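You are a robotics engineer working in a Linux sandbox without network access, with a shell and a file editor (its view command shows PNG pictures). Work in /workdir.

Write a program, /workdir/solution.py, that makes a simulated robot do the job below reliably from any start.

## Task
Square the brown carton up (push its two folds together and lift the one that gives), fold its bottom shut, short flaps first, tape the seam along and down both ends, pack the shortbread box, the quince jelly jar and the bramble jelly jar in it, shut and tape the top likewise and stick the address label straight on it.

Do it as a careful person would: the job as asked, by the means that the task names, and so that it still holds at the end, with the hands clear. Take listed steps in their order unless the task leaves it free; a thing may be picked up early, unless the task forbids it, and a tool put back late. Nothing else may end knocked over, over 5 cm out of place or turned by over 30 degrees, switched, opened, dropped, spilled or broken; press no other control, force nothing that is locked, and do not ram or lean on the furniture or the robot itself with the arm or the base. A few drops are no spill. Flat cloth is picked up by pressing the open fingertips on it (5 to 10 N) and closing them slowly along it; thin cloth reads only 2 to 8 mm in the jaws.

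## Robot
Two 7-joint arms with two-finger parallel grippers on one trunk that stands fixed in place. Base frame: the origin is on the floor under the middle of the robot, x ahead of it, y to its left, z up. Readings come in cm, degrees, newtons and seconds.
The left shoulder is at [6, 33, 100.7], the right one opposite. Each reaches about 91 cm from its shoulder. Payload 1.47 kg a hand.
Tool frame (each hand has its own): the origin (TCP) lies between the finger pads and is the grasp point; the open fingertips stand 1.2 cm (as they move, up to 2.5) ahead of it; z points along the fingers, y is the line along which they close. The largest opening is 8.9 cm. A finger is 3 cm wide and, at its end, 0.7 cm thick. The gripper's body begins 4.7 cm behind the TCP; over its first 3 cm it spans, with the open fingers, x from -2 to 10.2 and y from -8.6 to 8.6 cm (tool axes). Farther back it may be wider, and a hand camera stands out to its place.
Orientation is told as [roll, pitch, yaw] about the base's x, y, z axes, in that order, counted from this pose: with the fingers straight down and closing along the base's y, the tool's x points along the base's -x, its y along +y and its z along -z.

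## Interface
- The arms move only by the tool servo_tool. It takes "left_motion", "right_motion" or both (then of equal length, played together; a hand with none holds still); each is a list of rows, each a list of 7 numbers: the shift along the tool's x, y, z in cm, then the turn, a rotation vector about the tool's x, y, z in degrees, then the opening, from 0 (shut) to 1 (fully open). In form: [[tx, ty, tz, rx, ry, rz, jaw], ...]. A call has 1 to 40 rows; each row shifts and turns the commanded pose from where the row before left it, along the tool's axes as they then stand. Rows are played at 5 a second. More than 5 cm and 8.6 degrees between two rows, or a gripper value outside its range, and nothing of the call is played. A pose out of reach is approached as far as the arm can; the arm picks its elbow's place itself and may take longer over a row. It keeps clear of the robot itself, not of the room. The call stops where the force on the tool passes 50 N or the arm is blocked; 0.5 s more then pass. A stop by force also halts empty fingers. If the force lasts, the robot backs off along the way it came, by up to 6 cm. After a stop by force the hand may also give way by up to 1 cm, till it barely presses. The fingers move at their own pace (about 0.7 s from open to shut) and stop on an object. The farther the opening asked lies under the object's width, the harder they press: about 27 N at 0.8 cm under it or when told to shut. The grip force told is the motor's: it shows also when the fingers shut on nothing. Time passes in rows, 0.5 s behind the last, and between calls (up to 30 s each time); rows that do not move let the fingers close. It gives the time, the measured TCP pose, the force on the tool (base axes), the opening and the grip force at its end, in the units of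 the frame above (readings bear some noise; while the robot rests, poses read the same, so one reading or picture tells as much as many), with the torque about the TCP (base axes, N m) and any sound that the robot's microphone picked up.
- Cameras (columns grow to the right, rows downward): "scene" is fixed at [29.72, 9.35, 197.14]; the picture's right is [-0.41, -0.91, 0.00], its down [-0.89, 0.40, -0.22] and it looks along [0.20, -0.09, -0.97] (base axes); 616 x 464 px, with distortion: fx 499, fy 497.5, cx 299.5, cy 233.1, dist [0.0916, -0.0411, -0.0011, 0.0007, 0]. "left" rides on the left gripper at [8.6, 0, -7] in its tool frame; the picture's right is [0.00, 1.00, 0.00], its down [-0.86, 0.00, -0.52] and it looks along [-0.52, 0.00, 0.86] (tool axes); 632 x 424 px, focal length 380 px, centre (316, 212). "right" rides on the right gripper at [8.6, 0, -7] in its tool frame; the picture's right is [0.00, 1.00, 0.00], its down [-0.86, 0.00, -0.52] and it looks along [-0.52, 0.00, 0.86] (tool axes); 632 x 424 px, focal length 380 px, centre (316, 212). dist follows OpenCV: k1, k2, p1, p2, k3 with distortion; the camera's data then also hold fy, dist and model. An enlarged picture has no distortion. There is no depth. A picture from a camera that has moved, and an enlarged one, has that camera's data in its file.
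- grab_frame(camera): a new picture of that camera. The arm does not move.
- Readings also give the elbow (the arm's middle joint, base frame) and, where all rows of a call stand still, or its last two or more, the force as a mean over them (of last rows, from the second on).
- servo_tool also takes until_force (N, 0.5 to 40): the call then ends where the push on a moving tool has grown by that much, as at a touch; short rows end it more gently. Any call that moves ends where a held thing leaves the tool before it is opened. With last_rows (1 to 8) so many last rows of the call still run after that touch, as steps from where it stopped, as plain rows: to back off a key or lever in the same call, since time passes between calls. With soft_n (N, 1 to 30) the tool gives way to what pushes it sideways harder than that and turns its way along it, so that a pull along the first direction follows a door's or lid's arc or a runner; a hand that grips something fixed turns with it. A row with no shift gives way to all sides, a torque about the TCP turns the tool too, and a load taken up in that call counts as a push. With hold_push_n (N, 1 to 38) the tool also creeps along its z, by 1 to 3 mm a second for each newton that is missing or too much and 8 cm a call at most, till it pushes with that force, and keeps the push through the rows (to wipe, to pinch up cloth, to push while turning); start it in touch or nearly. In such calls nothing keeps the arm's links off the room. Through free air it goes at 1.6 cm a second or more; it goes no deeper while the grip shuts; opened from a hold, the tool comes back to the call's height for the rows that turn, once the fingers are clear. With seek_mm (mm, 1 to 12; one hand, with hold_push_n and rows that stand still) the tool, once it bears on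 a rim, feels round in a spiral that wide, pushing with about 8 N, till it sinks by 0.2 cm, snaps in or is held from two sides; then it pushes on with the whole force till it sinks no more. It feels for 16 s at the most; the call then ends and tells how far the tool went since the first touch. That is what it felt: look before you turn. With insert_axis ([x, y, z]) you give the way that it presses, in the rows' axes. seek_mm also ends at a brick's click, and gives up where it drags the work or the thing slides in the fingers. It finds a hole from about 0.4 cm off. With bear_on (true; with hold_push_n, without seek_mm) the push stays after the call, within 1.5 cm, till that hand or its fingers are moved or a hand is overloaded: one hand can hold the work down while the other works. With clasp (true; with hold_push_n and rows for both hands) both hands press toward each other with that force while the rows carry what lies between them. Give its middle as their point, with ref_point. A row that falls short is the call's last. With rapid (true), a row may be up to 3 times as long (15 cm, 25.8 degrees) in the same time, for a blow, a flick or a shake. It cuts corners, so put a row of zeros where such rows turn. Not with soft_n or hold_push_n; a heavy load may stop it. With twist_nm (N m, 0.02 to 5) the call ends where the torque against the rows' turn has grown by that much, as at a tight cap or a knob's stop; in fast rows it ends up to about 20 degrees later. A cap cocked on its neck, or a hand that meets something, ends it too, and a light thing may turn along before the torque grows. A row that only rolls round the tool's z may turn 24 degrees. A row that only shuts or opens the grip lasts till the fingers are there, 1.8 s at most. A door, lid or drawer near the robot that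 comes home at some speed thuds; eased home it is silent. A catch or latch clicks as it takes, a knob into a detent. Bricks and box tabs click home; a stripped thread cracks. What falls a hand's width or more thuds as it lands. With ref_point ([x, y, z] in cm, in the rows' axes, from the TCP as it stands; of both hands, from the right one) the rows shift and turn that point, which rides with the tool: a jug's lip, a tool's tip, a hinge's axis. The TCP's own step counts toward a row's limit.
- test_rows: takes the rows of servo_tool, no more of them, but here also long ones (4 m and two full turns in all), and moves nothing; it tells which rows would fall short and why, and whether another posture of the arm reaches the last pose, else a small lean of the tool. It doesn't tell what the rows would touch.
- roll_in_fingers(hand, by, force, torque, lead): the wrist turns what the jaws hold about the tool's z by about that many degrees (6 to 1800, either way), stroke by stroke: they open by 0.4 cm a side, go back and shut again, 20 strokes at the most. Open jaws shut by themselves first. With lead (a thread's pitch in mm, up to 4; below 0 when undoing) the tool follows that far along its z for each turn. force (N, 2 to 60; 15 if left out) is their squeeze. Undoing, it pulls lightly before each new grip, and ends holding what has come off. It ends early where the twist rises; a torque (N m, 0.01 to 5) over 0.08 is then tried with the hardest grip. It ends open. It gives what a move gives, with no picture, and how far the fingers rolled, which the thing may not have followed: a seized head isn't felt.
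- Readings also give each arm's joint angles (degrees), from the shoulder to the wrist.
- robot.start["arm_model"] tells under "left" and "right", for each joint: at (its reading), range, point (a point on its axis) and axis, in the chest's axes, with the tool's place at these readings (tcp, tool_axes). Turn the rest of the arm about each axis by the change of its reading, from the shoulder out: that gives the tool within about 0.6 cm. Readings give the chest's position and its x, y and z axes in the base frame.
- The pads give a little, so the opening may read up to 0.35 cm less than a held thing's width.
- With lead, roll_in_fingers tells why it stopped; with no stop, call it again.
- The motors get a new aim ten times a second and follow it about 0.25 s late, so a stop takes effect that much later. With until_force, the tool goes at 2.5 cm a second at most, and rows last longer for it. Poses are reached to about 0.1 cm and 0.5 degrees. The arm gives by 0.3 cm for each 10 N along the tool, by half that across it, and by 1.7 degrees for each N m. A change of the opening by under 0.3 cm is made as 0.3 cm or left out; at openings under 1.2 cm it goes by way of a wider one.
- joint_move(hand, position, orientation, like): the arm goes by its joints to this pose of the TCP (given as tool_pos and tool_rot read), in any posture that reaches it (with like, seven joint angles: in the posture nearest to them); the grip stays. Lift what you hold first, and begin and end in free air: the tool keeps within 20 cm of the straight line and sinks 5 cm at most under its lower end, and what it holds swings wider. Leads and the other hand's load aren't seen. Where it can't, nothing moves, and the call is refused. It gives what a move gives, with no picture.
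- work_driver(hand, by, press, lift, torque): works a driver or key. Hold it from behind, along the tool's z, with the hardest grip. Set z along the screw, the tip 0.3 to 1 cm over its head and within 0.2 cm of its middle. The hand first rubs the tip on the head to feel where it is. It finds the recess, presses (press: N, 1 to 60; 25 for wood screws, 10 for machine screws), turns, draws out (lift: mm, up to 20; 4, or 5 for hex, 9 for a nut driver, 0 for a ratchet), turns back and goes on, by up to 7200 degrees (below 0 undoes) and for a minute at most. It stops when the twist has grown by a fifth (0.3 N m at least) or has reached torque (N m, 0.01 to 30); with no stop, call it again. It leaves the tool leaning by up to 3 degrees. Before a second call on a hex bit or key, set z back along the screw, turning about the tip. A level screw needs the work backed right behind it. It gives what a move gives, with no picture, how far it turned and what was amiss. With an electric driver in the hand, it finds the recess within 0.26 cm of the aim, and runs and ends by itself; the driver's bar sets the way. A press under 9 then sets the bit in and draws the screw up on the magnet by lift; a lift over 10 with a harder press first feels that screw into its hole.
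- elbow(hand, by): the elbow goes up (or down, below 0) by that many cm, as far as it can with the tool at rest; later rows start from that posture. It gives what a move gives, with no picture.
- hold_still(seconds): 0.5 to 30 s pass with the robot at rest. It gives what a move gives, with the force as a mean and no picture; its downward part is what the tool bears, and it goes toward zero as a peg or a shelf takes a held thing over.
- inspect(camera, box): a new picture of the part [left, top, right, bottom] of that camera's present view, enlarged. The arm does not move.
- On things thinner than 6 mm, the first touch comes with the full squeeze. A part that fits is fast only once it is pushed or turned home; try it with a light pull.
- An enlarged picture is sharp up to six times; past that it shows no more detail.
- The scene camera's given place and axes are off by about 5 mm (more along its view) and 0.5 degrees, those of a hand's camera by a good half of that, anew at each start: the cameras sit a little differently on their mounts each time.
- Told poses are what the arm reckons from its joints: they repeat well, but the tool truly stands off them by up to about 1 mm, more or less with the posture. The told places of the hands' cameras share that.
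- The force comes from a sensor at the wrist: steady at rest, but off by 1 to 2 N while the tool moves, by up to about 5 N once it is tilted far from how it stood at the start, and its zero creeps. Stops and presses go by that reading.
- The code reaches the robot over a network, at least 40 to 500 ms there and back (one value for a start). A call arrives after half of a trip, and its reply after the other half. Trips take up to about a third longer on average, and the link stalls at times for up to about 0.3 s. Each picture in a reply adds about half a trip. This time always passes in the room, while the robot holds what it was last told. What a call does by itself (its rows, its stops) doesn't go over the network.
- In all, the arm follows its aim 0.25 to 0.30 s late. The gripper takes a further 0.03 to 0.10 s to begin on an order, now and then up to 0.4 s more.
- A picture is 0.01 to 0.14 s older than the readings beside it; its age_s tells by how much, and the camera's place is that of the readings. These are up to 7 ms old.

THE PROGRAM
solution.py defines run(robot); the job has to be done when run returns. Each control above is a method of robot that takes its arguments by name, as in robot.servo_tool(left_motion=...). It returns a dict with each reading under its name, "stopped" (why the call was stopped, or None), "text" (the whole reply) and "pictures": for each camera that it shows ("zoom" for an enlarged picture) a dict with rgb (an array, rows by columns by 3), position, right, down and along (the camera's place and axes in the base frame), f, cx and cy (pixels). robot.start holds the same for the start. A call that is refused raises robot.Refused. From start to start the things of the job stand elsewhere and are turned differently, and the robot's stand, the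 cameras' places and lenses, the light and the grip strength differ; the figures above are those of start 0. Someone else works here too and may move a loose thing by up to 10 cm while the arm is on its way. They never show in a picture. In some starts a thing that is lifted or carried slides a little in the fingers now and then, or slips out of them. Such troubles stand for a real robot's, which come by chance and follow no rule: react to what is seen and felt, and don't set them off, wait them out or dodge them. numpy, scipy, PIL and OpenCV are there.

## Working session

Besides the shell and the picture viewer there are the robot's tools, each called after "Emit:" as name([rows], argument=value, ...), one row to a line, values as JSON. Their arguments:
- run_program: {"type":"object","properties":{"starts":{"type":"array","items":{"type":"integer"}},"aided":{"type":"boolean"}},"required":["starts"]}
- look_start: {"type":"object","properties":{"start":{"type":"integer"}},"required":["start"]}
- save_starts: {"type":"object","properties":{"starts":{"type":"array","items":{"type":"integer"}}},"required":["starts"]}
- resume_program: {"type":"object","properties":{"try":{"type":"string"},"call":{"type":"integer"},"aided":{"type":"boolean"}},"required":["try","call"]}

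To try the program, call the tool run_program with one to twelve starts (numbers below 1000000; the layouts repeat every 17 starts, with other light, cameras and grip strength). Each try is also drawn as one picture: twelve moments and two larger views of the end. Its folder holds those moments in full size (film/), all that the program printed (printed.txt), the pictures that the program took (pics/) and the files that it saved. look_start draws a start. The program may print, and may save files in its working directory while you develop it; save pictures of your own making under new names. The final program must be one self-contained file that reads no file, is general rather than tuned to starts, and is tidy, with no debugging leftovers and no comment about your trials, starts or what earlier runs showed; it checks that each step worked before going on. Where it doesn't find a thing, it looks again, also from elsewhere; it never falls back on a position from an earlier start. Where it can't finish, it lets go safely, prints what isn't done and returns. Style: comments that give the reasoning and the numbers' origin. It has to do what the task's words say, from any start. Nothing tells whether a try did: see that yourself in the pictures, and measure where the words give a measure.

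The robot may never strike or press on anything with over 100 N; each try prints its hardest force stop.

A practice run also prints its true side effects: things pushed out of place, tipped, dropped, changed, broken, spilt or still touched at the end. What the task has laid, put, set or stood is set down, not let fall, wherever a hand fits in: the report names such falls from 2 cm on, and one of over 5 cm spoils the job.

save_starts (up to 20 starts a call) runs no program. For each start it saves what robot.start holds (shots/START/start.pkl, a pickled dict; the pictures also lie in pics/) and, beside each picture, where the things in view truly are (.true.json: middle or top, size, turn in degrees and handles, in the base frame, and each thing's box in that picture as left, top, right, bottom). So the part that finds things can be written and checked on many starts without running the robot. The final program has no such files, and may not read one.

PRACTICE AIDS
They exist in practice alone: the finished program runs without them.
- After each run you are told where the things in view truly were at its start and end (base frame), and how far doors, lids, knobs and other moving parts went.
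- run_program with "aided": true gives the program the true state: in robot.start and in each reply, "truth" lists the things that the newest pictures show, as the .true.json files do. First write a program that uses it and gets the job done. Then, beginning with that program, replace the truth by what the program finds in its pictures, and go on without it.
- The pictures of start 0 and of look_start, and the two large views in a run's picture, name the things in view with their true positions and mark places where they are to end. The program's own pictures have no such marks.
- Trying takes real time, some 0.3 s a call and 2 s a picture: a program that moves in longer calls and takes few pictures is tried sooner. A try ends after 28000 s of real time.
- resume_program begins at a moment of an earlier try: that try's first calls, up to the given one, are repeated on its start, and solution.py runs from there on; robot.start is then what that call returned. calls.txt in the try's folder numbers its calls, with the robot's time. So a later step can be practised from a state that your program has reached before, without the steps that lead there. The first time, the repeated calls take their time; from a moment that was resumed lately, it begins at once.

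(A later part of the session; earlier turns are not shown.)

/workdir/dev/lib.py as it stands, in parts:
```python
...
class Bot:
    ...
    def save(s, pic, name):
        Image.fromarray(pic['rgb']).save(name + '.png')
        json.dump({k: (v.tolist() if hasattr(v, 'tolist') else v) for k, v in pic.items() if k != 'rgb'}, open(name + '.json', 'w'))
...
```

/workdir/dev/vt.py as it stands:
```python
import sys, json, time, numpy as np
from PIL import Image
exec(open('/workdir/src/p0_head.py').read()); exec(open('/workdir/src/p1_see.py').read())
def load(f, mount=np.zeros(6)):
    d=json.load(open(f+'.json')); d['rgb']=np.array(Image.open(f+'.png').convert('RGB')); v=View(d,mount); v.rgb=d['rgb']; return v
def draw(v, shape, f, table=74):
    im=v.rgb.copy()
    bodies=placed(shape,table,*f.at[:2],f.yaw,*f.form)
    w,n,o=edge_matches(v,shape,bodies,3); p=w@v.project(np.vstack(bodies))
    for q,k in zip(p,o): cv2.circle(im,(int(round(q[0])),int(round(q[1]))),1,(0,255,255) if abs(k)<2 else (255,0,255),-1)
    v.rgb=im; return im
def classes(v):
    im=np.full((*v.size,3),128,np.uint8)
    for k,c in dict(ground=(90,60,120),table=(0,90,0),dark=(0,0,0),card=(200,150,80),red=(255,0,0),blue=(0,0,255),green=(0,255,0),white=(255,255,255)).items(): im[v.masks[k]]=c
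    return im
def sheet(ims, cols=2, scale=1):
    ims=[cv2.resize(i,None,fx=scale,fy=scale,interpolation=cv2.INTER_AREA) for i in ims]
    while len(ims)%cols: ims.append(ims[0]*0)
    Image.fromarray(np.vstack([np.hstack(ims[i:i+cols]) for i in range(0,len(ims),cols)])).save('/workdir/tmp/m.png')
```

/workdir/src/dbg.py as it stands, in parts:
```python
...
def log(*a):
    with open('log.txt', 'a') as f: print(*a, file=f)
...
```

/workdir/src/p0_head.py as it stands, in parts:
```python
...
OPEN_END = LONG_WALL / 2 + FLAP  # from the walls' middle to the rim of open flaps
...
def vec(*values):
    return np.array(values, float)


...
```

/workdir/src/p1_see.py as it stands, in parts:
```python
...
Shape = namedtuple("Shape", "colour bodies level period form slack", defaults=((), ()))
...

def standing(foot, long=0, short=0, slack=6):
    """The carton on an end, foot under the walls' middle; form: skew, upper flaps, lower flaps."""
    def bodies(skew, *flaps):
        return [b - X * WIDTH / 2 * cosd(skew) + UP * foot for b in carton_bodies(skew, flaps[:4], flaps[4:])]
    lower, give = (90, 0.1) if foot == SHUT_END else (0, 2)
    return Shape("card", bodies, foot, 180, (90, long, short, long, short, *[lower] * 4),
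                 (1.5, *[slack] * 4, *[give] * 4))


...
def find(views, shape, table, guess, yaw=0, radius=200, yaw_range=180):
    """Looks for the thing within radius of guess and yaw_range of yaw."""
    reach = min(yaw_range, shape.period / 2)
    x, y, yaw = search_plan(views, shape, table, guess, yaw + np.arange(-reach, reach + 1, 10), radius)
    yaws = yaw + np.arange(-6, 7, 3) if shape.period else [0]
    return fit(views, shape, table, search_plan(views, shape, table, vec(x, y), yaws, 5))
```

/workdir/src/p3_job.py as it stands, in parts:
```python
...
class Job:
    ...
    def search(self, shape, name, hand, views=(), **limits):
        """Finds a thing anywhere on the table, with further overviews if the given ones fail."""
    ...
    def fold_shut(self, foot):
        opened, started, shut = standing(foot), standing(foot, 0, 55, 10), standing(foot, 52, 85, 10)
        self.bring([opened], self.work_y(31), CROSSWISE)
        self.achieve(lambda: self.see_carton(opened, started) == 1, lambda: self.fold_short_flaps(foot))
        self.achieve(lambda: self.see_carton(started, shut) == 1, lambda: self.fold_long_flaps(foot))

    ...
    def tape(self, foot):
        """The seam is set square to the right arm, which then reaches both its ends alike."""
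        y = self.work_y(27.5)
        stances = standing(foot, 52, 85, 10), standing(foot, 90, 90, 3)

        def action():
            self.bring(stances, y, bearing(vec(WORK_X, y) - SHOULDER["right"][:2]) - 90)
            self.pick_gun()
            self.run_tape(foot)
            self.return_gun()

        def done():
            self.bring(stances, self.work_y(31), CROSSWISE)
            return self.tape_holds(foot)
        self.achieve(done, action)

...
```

```bash
cd /workdir && grep -E "HELD|!!|MISS" runs/070_start2/log.txt | cut -c1-120; grep "^  T" runs/070_start2/log.txt | awk 'NR<=24' | cut -c1-110
```

```text
HELD 0 1.6 [-7.3, 1.8, 0.2, 2.0, 0.1, 0.1]
HELD 0 6.2 [-7.4, 1.8, 1.2, 1.8, 0.0, -0.2]
HELD 0 19.6 [-6.9, 1.7, 4.5, 0.7, -0.0, -1.1]
HELD 0 26.0 [-6.9, 1.7, 4.3, 0.8, 0.0, -0.9]
HELD 0 44.8 [-7.2, 1.7, 2.9, 1.5, -0.0, -0.4]
HELD 0 63.5 [-7.2, 1.7, 2.9, 1.5, -0.1, -0.4]
HELD 0 82.3 [-7.2, 1.7, 2.9, 1.5, -0.0, -0.4]
HELD 0 103.3 [-6.9, 1.8, 4.5, 0.6, 0.1, -1.0]
HELD 1 1.7 [-7.3, 1.8, 0.4, 2.0, 0.1, 0.2]
HELD 1 6.3 [-7.0, 1.8, 4.6, 0.6, 0.1, -1.0]
HELD 1 19.4 [-6.9, 1.6, 5.0, 0.5, -0.1, -0.8]
HELD 1 26.3 [-7.0, 1.8, 4.6, 0.8, -0.0, -0.6]
HELD 1 45.5 [-6.9, 1.7, 4.6, 0.9, -0.1, -0.6]
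HELD 1 63.9 [-6.9, 1.7, 4.7, 0.9, 0.0, -0.5]
HELD 1 83.3 [-6.9, 1.6, 4.6, 0.9, -0.0, -0.5]
HELD 1 103.2 [-6.4, 1.7, 5.7, 0.6, 0.1, -0.5]
HELD 2 1.5 [-7.3, 1.8, 0.5, 1.9, 0.1, 0.2]
HELD 2 6.6 [-7.5, 1.9, 0.9, 1.8, 0.0, 0.1]
HELD 2 19.6 [-6.9, 1.7, 4.6, 0.6, -0.1, -1.0]
HELD 2 26.9 [-7.1, 1.8, 4.2, 0.8, -0.0, -0.9]
HELD 2 46.0 [-7.3, 1.7, 3.2, 1.3, -0.0, -0.5]
HELD 2 65.4 [-7.4, 1.8, 3.2, 1.2, -0.1, -0.5]
HELD 2 84.0 [-7.3, 1.7, 3.2, 1.3, -0.0, -0.5]
HELD 2 106.7 [-7.0, 1.8, 4.6, 0.5, 0.1, -1.0]
  T 0 1.6 [ 65. -26.  81.] [0.051 0.395 0.001] [ 0.1 -0.2  4. ] 2.2
  T 0 3.6 [ 65. -26.  89.] [0.079 0.427 0.003] [-0.3 -0.   3.8] 2.2
  T 0 5.1 [ 65. -26.  97.] [0.008 0.442 0.003] [-0.1 -0.6  4.7] 2.2
  T 0 6.2 [ 65. -26. 101.] [0.061 0.405 0.013] [ 0.  -0.2  4.4] 2.2
  T 0 8.1 [ 64. -27. 102.] [0.111 0.438 0.005] [-0.2  0.1  3.6] 2.2
  T 0 10.0 [ 63. -28. 102.] [0.09  0.421 0.003] [-0.2 -0.   3.7] 2.2
  T 0 11.5 [ 63. -29. 103.] [0.029 0.406 0.014] [-0.1 -0.4  3.8] 2.2
  T 0 13.1 [ 62. -30. 104.] [0.089 0.38  0.002] [0.2 0.1 4.2] 2.2
  T 0 14.6 [ 62. -30. 105.] [0.066 0.341 0.001] [ 0.5 -0.1  4.4] 2.2
  T 0 16.2 [ 61. -30. 106.] [0.062 0.403 0.01 ] [-0.4 -0.2  3.9] 2.2
  T 0 18.1 [ 61. -30. 108.] [0.129 0.291 0.01 ] [0.3 0.3 4.2] 2.2
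  T 0 19.6 [ 60. -30. 109.] [0.049 0.36  0.   ] [-0.  -0.2  3.9] 2.2
  T 0 21.6 [ 61. -30. 110.] [0.03  0.21  0.055] [-1.4 -0.4  3.9] 2.2
  T 0 23.1 [ 61. -30. 111.] [0.015 0.01  0.121] [-2.8 -0.3  3.2] 2.2
  T 0 24.7 [ 62. -30. 113.] [-0.006 -0.139  0.14 ] [-3.7 -0.1  1.8] 2.2
  T 0 26.0 [ 62. -30. 114.] [-0.12 -0.26  0.14] [-3.6 -0.8  0.7] 2.2
  T 0 27.8 [ 62. -27. 112.] [-0.081 -0.2    0.14 ] [-3.6 -0.4  0.6] 2.2
  T 0 29.3 [ 62. -23. 110.] [ 0.009 -0.18   0.15 ] [-3.7  0.2  0.3] 2.2
  T 0 31.1 [ 62. -20. 109.] [-0.081 -0.21   0.14 ] [-3.6 -0.3  0.4] 2.2
  T 0 32.6 [ 62. -16. 107.] [-0.031 -0.19   0.14 ] [-3.6 -0.1  0.7] 2.2
  T 0 34.1 [ 62. -13. 105.] [-0.051 -0.2    0.14 ] [-3.7 -0.3  0.2] 2.2
  T 0 35.7 [ 62. -11. 104.] [-0.031 -0.25   0.13 ] [-3.3  0.   0.5] 2.2
  T 0 37.3 [ 62. -15. 106.] [ 0.009 -0.2    0.14 ] [-3.8  0.1  0.5] 2.2
  T 0 38.9 [ 62. -18. 108.] [-0.051 -0.21   0.13 ] [-3.7 -0.2  0.1] 2.2
```

```bash
cd /workdir && grep -E "FIT" runs/070_start2/log.txt | cut -c1-120; src/lg 070 4 12; python - <<'EOF'
import json
t=json.load(open('/workdir/shots/0/pics/000_scene.true.json')) if __import__('os').path.exists('/workdir/shots/0/pics/000_scene.true.json') else None
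import glob
f=glob.glob('/workdir/shots/0/**/*scene*.true.json',recursive=True)[0]
for x in json.load(open(f)):
    if 'gun' in x['name'] or 'label' in x['name']: print(x)
EOF
for r in runs/068_start* runs/066_start5; do echo $r $(grep "FIT red lv5.0" $r/log.txt | sed -E 's/.*-> //; s/\[\] //' | head -3); done; grep MOUNTS runs/068_start*/log.txt | cut -c1-150; grep -o "grasp_force: [0-9.]*" -r runs/068_start2/printed.txt | head -1
```

```text
   FIT red lv5.0 [] -> [62.91, -26.11] 4.7 [] m0.98
   FIT red lv5.0 [] -> [61.97, -26.46] 4.2 [] m0.93
   FIT red lv5.0 [] -> [63.03, -26.01] 4.0 [] m0.99
   FIT red lv5.0 [] -> [62.12, -26.43] 3.7 [] m0.93
   FIT red lv5.0 [] -> [63.13, -26.04] 2.8 [] m0.99
   FIT red lv5.0 [] -> [62.16, -26.46] 2.5 [] m0.93
4 PIC v004_right search:664
5 [12] search:664 R 55.0,-31.0,105.9 F 0,0,0 w8.9
   FIT red lv5.0 [] -> [62.91, -26.11] 4.7 [] m0.98
6 [17] run:1612 R 65.7,-25.9,99.1 F -0,0,0 w8.9
7 [18] run:1613 R 65.7,-25.8,88.1 F 0,0,0 w8.9
8 PIC v008_right run:1613
   FIT red lv5.0 [] -> [61.97, -26.46] 4.2 [] m0.93
9 [21] run:1614 R 64.8,-26.2,84.0 F 0,-0,0 w5.3
10 [24] run:1614 R 64.8,-26.1,77.0 F 0,0,0 w5.3
11 [26] run:1614 R 64.8,-26.1,77.0 F 0,-0,0 w2.2
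12 [27] play:1620 R 64.7,-26.1,81.1 F -0,-0,-4 w2.2
  T 0 1.6 [ 65. -26.  81.] [0.051 0.395 0.001] [ 0.1 -0.2  4. ] 2.2
HELD 0 1.6 [-7.3, 1.8, 0.2, 2.0, 0.1, 0.1]
runs/068_start0 [62.62, -26.28] 4.7 m0.99 [62.58, -26.2] 4.8 m0.93 [62.62, -26.29] 5.5 m0.93
runs/068_start1 [62.53, -21.32] 4.5 m0.97 [62.63, -21.26] 4.6 m0.93 [61.79, -21.12] 4.2 m0.93
runs/068_start14 [61.94, -36.18] 4.9 m0.93 [62.6, -36.5] 4.3 m0.98 [62.6, -36.61] 3.7 m0.93
runs/068_start16 [62.94, -46.52] 5.2 m0.97 [62.53, -46.21] 4.5 m0.93 [62.39, -46.01] 3.9 m0.93
runs/068_start2 [62.93, -26.08] 4.8 m0.99 [62.52, -26.43] 5.2 m0.93 [62.51, -26.23] 4.5 m0.93
runs/068_start3 [62.87, -26.63] 4.5 m0.96 [62.59, -26.5] 4.9 m0.93 [62.45, -26.49] 4.1 m0.93
runs/066_start5 [62.79, -55.78] 4.8 m0.86 [62.54, -56.13] 4.3 m0.93 [62.01, -56.03] 3.6 m0.93
runs/068_start0/log.txt:   MOUNTS 74.0 ([0.18, 0.22, 0.51], [0.18, 0.26, 0.2]) ([0.27, 0.03, 0.09], [-0.05, 0.42, -0.03])
runs/068_start1/log.txt:   MOUNTS 73.98 ([0.01, -0.0, 0.42], [0.39, -0.05, -0.01]) ([0.19, 0.09, -0.11], [0.0, 0.35, 0.15])
runs/068_start14/log.txt:   MOUNTS 73.95 ([0.2, -0.2, -0.22], [0.27, 0.18, -0.37]) ([-0.6, -0.13, -0.02], [0.03, -0.07, 0.2])
runs/068_start16/log.txt:   MOUNTS 73.98 ([0.21, -0.03, 0.29], [-0.07, 0.03, 0.17]) ([-0.01, 0.13, 0.11], [-0.19, 0.26, -0.82])
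runs/068_start2/log.txt:   MOUNTS 73.93 ([0.31, -0.71, 0.24], [0.07, -0.24, -0.84]) ([0.0, -0.09, -0.02], [-0.11, -0.34, -0.02])
runs/068_start3/log.txt:   MOUNTS 74.09 ([-0.11, -0.2, 0.57], [-0.06, -0.09, -0.58]) ([0.48, 0.42, 0.44], [-0.15, 0.43, -0.35])Traceback (most recent call last):
  File "<stdin>", line 6, in <module>
TypeError: string indices must be integers, not 'str'
```

```bash
cd /workdir; src/lg 068:16 "fold_short|fold_long|TRUE|FIT card lv10" | sed -n '/lv10.6/,$p' | head -48 | cut -c1-200
```

```text
   FIT card lv10.6 [90, 0, 0] -> [57.33, -15.49] -90.8 [90.0, 0.0, 0.0, -18.0, -6.0, -1.0, -6.0, 0.0, 6.0] m0.35
   FIT card lv10.6 [90, 0, 0] -> [61.29, -4.96] -90.0 [90.0, 2.0, 0.0, 0.0, 1.0, 0.0, -0.0, -0.0, 0.0] m0.95
   TRUE [54.8, -5.0, 84.6] -90.0 90 bw=90 lw=90 rw=90
   FIT card lv10.6 [90, 0, 0] -> [61.29, -4.96] -90.0 [90.0, 2.0, 0.0, 0.0, 1.0, 0.0, -0.0, -0.0, 0.0] m0.95
   FIT card lv10.6 [90, 0, 0] -> [61.29, -4.96] -90.0 [90.0, 2.0, 0.0, 0.0, 1.0, 0.0, -0.0, -0.0, 0.0] m0.95
   FIT card lv10.6 [90, 0, 55] -> [61.34, -4.98] -89.9 [90.0, 1.0, 55.0, 1.0, 55.0, -0.0, -0.0, 0.0, 0.0] m0.69
125 [276] fold_short_flaps:1138 L 61.3,10.2,101.9 F -0,1,-0 w0.0 R 61.2,-20.1,101.8 F 0,0,-1 w0.0
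126 [280] fold_short_flaps:1139 L 61.4,9.8,96.2 F 0,1,0 w0.0 R 61.3,-19.7,96.1 F 0,0,-1 w0.0
127 [284] fold_short_flaps:1141 L 61.5,2.2,90.9 F 1,0,4 w0.0 R 61.4,-12.2,90.8 F 0,0,3 w0.0
128 [288] fold_short_flaps:1143 L 61.4,10.2,107.8 F -1,1,0 w0.0 R 61.3,-20.1,107.8 F 0,-0,-1 w0.0
   FIT card lv10.6 [90, 0, 0] -> [61.26, -4.97] -90.0 [90.0, 1.0, 5.0, 0.0, 7.0, 1.0, 1.0, 0.0, 0.0] m0.64
   FIT card lv10.6 [90, 0, 55] -> [61.28, -5.01] -89.8 [90.0, 1.0, 52.0, 0.0, 49.0, 1.0, 1.0, 0.0, 0.0] m1.00
   TRUE [54.8, -4.9, 84.6] -90.0 90 bw=90 lbf=49 lw=90 rbf=50 rw=90
   FIT card lv10.6 [90, 0, 55] -> [61.28, -5.01] -89.8 [90.0, 1.0, 52.0, 0.0, 49.0, 1.0, 1.0, 0.0, 0.0] m1.00
   FIT card lv10.6 [90, 52, 85] -> [61.28, -5.01] -89.9 [90.0, 89.0, 80.0, 89.0, 81.0, 1.0, 1.0, 0.0, -0.0] m0.59
138 [314] fold_long_flaps:1181 L 64.2,11.6,97.3 F -0,0,0 w8.9 R 64.4,-21.4,97.4 F -0,1,-1 w8.9
139 [319] fold_long_flaps:1182 L 64.1,4.1,93.9 F -0,1,0 w8.9 R 64.3,-13.9,94.0 F -0,1,-1 w8.9
140 [321] fold_long_flaps:1183 L 64.0,3.8,90.7 F -1,0,16 w9.0 R 64.3,-13.8,90.7 F -0,2,13 w8.9
141 [324] fold_long_flaps:1187 L 62.0,4.1,92.0 F 0,-0,4 w7.0 R 62.0,-14.0,91.9 F 0,1,4 w7.1 stopped in row 9 (left hand): the held thing left the tool
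142 [327] fold_long_flaps:1187 L 62.0,4.1,91.8 F 0,-3,19 w7.0 R 62.0,-14.0,91.7 F 1,6,19 w7.0
143 [328] fold_long_flaps:1187 L 61.2,4.5,91.4 F 0,-3,18 w5.2 R 61.3,-14.4,91.3 F 1,7,19 w5.1
144 [330] fold_long_flaps:1187 L 61.4,4.6,90.8 F 0,-4,17 w4.0 R 61.4,-14.5,90.7 F -0,6,16 w3.9
145 [333] fold_long_flaps:1187 L 62.3,4.7,91.9 F -1,1,4 w3.8 R 62.4,-14.6,91.8 F -1,1,2 w3.8 stopped in row 9 (left hand): the held thing left the tool
146 [335] fold_long_flaps:1187 L 62.6,4.7,92.0 F 1,-3,12 w3.8 R 62.6,-14.6,92.0 F 0,6,10 w3.8
147 [337] fold_long_flaps:1190 L 62.5,10.9,93.6 F 0,0,-0 w3.8
148 [339] fold_long_flaps:1191 L 58.5,9.4,93.2 F -0,0,0 w8.8
149 [341] fold_long_flaps:1192 L 58.5,3.4,93.1 F -0,1,0 w8.8
150 [343] fold_long_flaps:1193 L 59.0,3.1,91.6 F 3,-2,18 w9.0
151 [344] fold_long_flaps:1190 R 62.6,-21.1,93.6 F -0,1,-1 w3.8
152 [346] fold_long_flaps:1191 R 58.6,-19.5,93.2 F -0,1,-1 w8.8
153 [348] fold_long_flaps:1192 R 58.8,-14.6,93.7 F -5,-15,9 w9.0
154 [350] fold_long_flaps:1193 R 59.1,-13.9,91.0 F 3,-2,10 w8.9
155 [353] fold_long_flaps:1195 L 60.9,3.9,91.5 F -2,0,8 w6.6 R 61.0,-14.2,91.3 F 0,1,2 w6.5
156 [355] fold_long_flaps:1195 L 61.5,4.3,91.0 F -2,2,8 w4.7 R 61.5,-14.4,90.9 F -1,0,3 w4.6
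157 [358] fold_long_flaps:1195 L 60.7,4.3,91.5 F -2,3,25 w4.0 R 60.7,-14.4,91.4 F -2,0,23 w4.1
158 [362] fold_long_flaps:1196 L 60.5,13.4,105.8 F 0,1,-0 w3.9 R 60.6,-23.4,105.9 F -0,1,-1 w4.0
   FIT card lv10.6 [90, 0, 55] -> [56.84, -3.69] -88.7 [88.0, -1.0, 44.0, 0.0, 51.0, 1.0, 1.0, -3.0, -1.0] m0.43
   FIT card lv10.6 [90, 52, 85] -> [56.68, -3.71] -88.9 [88.0, 93.0, 93.0, 52.0, 93.0, 2.0, 1.0, 0.0, -1.0] m0.75
   TRUE [50.4, -3.4, 84.2] -89.0 88 bbf=51 bw=92 fbf=3 lbf=84 lw=88 rbf=88 rw=88
   FIT card lv10.6 [90, 52, 85] -> [56.68, -3.71] -88.9 [88.0, 93.0, 93.0, 52.0, 93.0, 2.0, 1.0, 0.0, -1.0] m0.75
   FIT card lv10.6 [90, 90, 90] -> [56.75, -3.71] -88.8 [89.0, 94.0, 91.0, 91.0, 91.0, 2.0, 1.0, 0.0, -1.0] m0.71
   FIT card lv10.6 [90, 52, 85] -> [61.79, -4.91] -90.1 [90.0, 89.0, 81.0, 48.0, 82.0, 1.0, 1.0, 0.0, -0.0] m0.88
   FIT card lv10.6 [90, 90, 90] -> [61.86, -4.91] -90.1 [90.0, 90.0, 89.0, 90.0, 89.0, 0.0, 1.0, 0.0, -0.0] m0.86
   TRUE [55.4, -4.8, 84.6] -90.0 90 bbf=48 bw=90 fbf=3 lbf=86 lw=90 rbf=86 rw=90
   FIT card lv10.6 [90, 52, 85] -> [61.79, -4.91] -90.1 [90.0, 89.0, 81.0, 48.0, 82.0, 1.0, 1.0, 0.0, -0.0] m0.88
   FIT card lv10.6 [90, 90, 90] -> [61.86, -4.91] -90.1 [90.0, 90.0, 89.0, 90.0, 89.0, 0.0, 1.0, 0.0, -0.0] m0.86
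   TRUE [55.4, -4.8, 84.6] -90.0 90 bbf=48 bw=90 fbf=3 lbf=86 lw=90 rbf=86 rw=90
   FIT card lv10.6 [90, 52, 85] -> [61.48, -4.97] -62.7 [90.0, 89.0, 84.0, 48.0, 86.0, 1.0, 0.0, 1.0, 0.0] m0.88
```

```bash
cd /workdir && for r in 068:0 068:1 068:2 068:3 068:14; do echo $r; src/lg $r "fold_long_flaps:11(83|92|93|95)|TRUE.*(lbf=[45]|fbf)" | head -11 | cut -c1-125 | sed 's/fold_long_flaps//' | awk 'NR!=7 && NR!=8'; done
```

```text
068:0
   TRUE [54.9, 4.7, 84.6] -90.0 90 bw=91 lbf=49 lw=89 rbf=49 rw=89
125 [261] :1183 L 64.1,13.4,90.7 F 0,-1,15 w8.9 R 64.3,-4.2,90.8 F -1,1,16 w9.0
133 [277] :1192 L 58.4,13.2,93.0 F 0,-1,0 w8.8
134 [279] :1193 L 58.9,13.1,91.6 F 3,-1,22 w8.7
137 [284] :1192 R 58.6,-4.1,93.0 F 0,0,-0 w8.8
138 [287] :1193 R 59.0,-3.8,91.6 F -0,2,21 w8.9
141 [292] :1195 L 61.4,13.8,91.5 F 1,-0,5 w4.2 R 61.7,-4.7,91.6 F 1,-1,4 w4.0 stopped in row 3 (right hand): t
142 [295] :1195 L 60.5,13.8,91.6 F -0,-3,28 w4.1 R 60.7,-4.6,91.6 F -0,2,26 w4.0
   TRUE [54.4, 4.1, 84.6] -89.0 90 bbf=52 bw=92 fbf=48 lbf=87 lw=88 rbf=88 rw=88
068:1
   TRUE [54.8, 9.8, 84.6] -90.0 90 bw=91 lbf=49 lw=89 rbf=49 rw=89
123 [295] :1183 L 64.0,18.6,90.7 F -0,-2,15 w8.9 R 63.9,1.0,90.7 F 3,1,14 w9.0
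131 [312] :1192 L 58.3,18.2,93.0 F -0,-0,0 w8.8
132 [314] :1193 L 58.8,18.2,91.6 F 2,-1,24 w8.6
135 [319] :1192 R 58.3,1.1,93.0 F 3,1,-2 w8.8
136 [321] :1193 R 58.8,1.4,91.5 F 6,3,17 w8.9
139 [328] :1195 L 61.1,18.7,91.3 F -1,-5,15 w4.6 R 61.3,0.6,91.5 F 5,5,12 w4.5
140 [330] :1195 L 61.1,18.8,91.5 F 1,1,7 w3.9 R 61.3,0.5,91.6 F 3,-0,1 w4.1 stopped in row 3 (left hand): the 
141 [333] :1195 L 60.4,18.8,91.6 F -1,-3,32 w3.9 R 60.5,0.6,91.6 F 3,2,22 w4.0
068:2
   TRUE [54.9, 5.1, 84.6] -90.0 90 bw=91 lbf=49 lw=89 rbf=48 rw=89
127 [273] :1183 L 64.1,13.8,90.7 F -1,-2,15 w8.9 R 64.2,-3.7,90.6 F -1,1,15 w8.9
135 [288] :1192 L 58.5,13.7,93.0 F -1,-1,-1 w8.8
136 [290] :1193 L 59.0,13.5,91.5 F 2,-2,22 w8.9
139 [296] :1192 R 58.5,-3.4,92.8 F -0,0,1 w8.8
140 [298] :1193 R 58.9,-3.1,91.4 F 1,2,22 w8.9
143 [304] :1195 L 61.5,14.1,91.4 F -2,-5,14 w4.6 R 61.5,-4.0,91.4 F 1,5,14 w4.6
144 [307] :1195 L 60.6,14.2,91.6 F -1,-3,31 w3.8 R 60.5,-4.0,91.5 F -0,3,26 w4.1
   TRUE [54.6, 6.6, 84.6] -91.0 90 bbf=52 bw=92 fbf=47 lbf=87 lw=88 rbf=88 rw=88
068:3
   TRUE [54.8, 4.4, 84.6] -90.0 90 bw=91 lbf=48 lw=89 rbf=48 rw=89
125 [251] :1183 L 64.0,13.1,90.7 F -0,-1,15 w8.9 R 64.1,-4.5,90.8 F -2,1,16 w9.0
133 [265] :1192 L 58.4,12.8,93.3 F -1,0,1 w8.8
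134 [268] :1193 L 58.8,12.6,91.6 F 1,-1,19 w8.9
137 [271] :1192 R 58.5,-4.4,93.2 F -0,-1,-0 w8.7
138 [273] :1193 R 58.9,-4.1,91.7 F 1,2,18 w8.9
141 [279] :1195 L 61.4,13.4,91.6 F 2,-3,16 w4.6 R 61.5,-4.9,91.7 F -0,2,15 w4.6
142 [282] :1195 L 60.5,13.4,91.6 F -1,-3,28 w4.0 R 60.6,-4.9,91.7 F -1,3,26 w4.0
   TRUE [54.6, 3.7, 84.6] -90.0 90 bbf=52 bw=91 fbf=47 lbf=87 lw=89 rbf=87 rw=89
068:14
   TRUE [54.9, -4.8, 84.6] -90.0 90 bw=91 lbf=50 lw=89 rbf=48 rw=89
124 [250] :1183 L 64.2,3.9,90.7 F 1,0,13 w8.9 R 64.1,-13.7,90.6 F -2,1,16 w9.0
133 [266] :1192 L 58.5,3.7,93.2 F -1,2,1 w8.8
134 [268] :1193 L 59.0,3.5,91.7 F 0,1,20 w8.9
137 [272] :1192 R 58.6,-13.3,93.2 F -0,0,-0 w8.8
138 [274] :1193 R 58.9,-13.2,91.5 F 2,2,18 w8.8
141 [280] :1195 L 61.6,4.2,91.6 F 1,-2,16 w4.6 R 61.7,-14.0,91.5 F 2,4,14 w4.6
142 [283] :1195 L 60.7,4.2,91.6 F 1,-1,27 w4.0 R 60.7,-13.9,91.5 F -0,4,27 w4.0
   TRUE [54.2, -5.1, 84.6] -90.0 90 bbf=51 bw=90 fbf=48 lbf=86 lw=90 rbf=86 rw=90
```

```bash
cd /workdir && python - <<'EOF'
p='src/p1_see.py'; s=open(p).read()
s=s.replace('''def standing(foot, long=0, short=0, slack=6):''','''def standing(foot, short=0, far=0, near=0, slack=6):''')
s=s.replace('''    return Shape("card", bodies, foot, 180, (90, long, short, long, short, *[lower] * 4),''','''    return Shape("card", bodies, foot, 180, (90, near, short, far, short, *[lower] * 4),''')
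open(p,'w').write(s)
p='src/p3_job.py'; s=open(p).read()
s=s.replace("standing(foot, 0, 55, 10)","standing(foot, 50, slack=10)").replace("standing(foot, 52, 85, 10)","standing(foot, 86, 50, 50)").replace(", 90, 90, 3)",", 90, 90, 90, 3)")
open(p,'w').write(s)
EOF
grep -n "standing(" src/p3_job.py | cut -c1-170; cat > tmp/t1.py <<'EOF'
exec(open('/workdir/dev/vt.py').read())
import re,glob,pickle,base64,zlib
def mounts(run):
    d=pickle.loads(zlib.decompress(base64.b85decode(eval(open(run+'/state2.txt').read())[0]))); return d['mounts'],d['table']
for run in sorted(glob.glob('/workdir/runs/068_start*')):
    L=open(run+'/log.txt').read().split('\n'); m,table=mounts(run)
    i=max(k for k,l in enumerate(L) if 'fold_long_flaps' in l)
    pics=[re.search(r'PIC (\S+)',l)[1] for l in L[i:] if 'PIC' in l][:2]
    tr=[l for l in L[i:] if 'TRUE' in l][0]
    vs=[load(f'{run}/{p}',m[p.split('_')[1]]) for p in pics]
    c=eval(re.search(r'\[.*?\]',tr)[0]); print(run[-7:],tr[8:])
    for sh in (standing(OPEN_END,50,slack=10),standing(OPEN_END,86,50,0),standing(OPEN_END,86,0,50),standing(OPEN_END,86,50,50)):
        f=find(vs,sh,table,vec(c[0]+6,c[1],table),-90,30,80); print('   ',f.at[:2].round(1),f.form[:5].round(0),round(f.match,3))
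EOF
python tmp/t1.py
```

```text
345:        self.see_carton(standing(SHUT_END))
630:        opened, started, shut = standing(foot), standing(foot, 50, slack=10), standing(foot, 86, 50, 50)
816:        stances = standing(foot, 86, 50, 50), standing(foot, 90, 90, 90, 3)
834:        self.see_carton(standing(SHUT_END, 90, 90, 90, 3))
912:        self.turn_over(SQUARED, standing(OPEN_END), OPEN_END, SIDE)
917:        self.turn_over(standing(OPEN_END, 90, 90, 90, 3), on_side, SIDE, OPEN_END)
918:        self.turn_over(on_side, standing(SHUT_END), SHUT_END, SIDE)
_start0 [54.4, 4.1, 84.6] -89.0 90 bbf=52 bw=92 fbf=48 lbf=87 lw=88 rbf=88 rw=88
    [60.7  4. ] [89. 48. 50.  5. 49.] 0.469
    [60.6  4. ] [89. 45. 84. 53. 86.] 0.92
    [60.7  4.1] [89. 49. 86.  4. 86.] 0.464
    [60.6  4.1] [89. 49. 84. 53. 86.] 0.92
_start1 [54.4, 10.4, 84.6] -89.0 90 bbf=52 bw=92 fbf=49 lbf=88 lw=88 rbf=88 rw=88
    [60.6 10.3] [88. 50. 82. 50. 60.] 0.886
    [60.7 10.3] [88. 46. 84. 54. 86.] 0.9
    [60.7 10.3] [88. 50. 86.  0. 86.] 0.437
    [60.7 10.3] [88. 50. 84. 54. 86.] 0.903
start14 [54.2, -5.1, 84.6] -90.0 90 bbf=51 bw=90 fbf=48 lbf=86 lw=90 rbf=86 rw=90
    [60.5 -5.1] [90. 14. 50.  3. 51.] 0.413
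    [60.2 -5.2] [91.  0. 86. 51. 87.] 0.71
    [60.5 -5.1] [90. 51. 86.  3. 87.] 0.43
    [60.2 -5.2] [90. 53. 86. 51. 87.] 0.898
start16 [50.4, -3.4, 84.2] -89.0 88 bbf=51 bw=92 fbf=3 lbf=84 lw=88 rbf=88 rw=88
    [56.8 -3.7] [88. -1. 45.  0. 51.] 0.43
    [56.7 -3.7] [88.  0. 91. 52. 91.] 0.961
    [56.8 -3.7] [88. 50. 87.  0. 87.] 0.363
    [56.7 -3.6] [87. 56. 86. 52. 87.] 0.688
_start2 [54.6, 6.6, 84.6] -91.0 90 bbf=52 bw=92 fbf=47 lbf=87 lw=88 rbf=88 rw=88
    [60.9  6.3] [88. 48. 50. 10. 50.] 0.467
    [60.7  6.3] [88.  0. 84. 53. 86.] 0.74
    [60.9  6.3] [88. 50. 86.  2. 86.] 0.417
    [60.7  6.3] [88. 51. 84. 53. 86.] 0.905
_start3 [54.6, 3.7, 84.6] -90.0 90 bbf=52 bw=91 fbf=47 lbf=87 lw=89 rbf=87 rw=89
    [60.9  3.5] [90.  1. 50. 10. 51.] 0.434
    [60.7  3.5] [89.  3. 86. 51. 87.] 0.748
    [60.9  3.5] [89. 51. 86.  9. 87.] 0.474
    [60.7  3.6] [89. 54. 86. 51. 87.] 0.909
```

```bash
cd /workdir && python - <<'EOF'
import json, numpy as np, cv2
from PIL import Image
ims=[]
for s in (0,5,7,16,14,1):
    import glob
    f=glob.glob(f'/workdir/shots/{s}/**/*scene.png',recursive=True)[0]; d=json.load(open(f[:-4]+'.json')); im=np.array(Image.open(f).convert('RGB'))
    xs=np.arange(115,45,-0.25); ys=np.arange(70,-90,-0.4)
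    P=np.dstack(np.broadcast_arrays(xs[:,None],ys[None],74.0)).reshape(-1,3)-d['position']
    L=P@np.array([d['right'],d['down'],d['along']]).T
    px,_=cv2.projectPoints(L,np.zeros(3),np.zeros(3),np.array([[d['f'],0,d['cx']],[0,d.get('fy',d['f']),d['cy']],[0,0,1]]),np.array(d.get('dist',[0]*5),float))
    o=cv2.remap(im,px.reshape(len(xs),len(ys),2).astype(np.float32),None,cv2.INTER_LINEAR)
    for x in (90,100): cv2.line(o,(0,int((115-x)*4)),(20,int((115-x)*4)),(255,255,0)); cv2.line(o,(200,int((115-x)*4)),(400,int((115-x)*4)),(255,255,0))
    ims.append(o)
Image.fromarray(np.vstack([np.hstack(ims[:3]),np.hstack(ims[3:])])).save('tmp/m.png')
EOF
```

```text
(no output)
```

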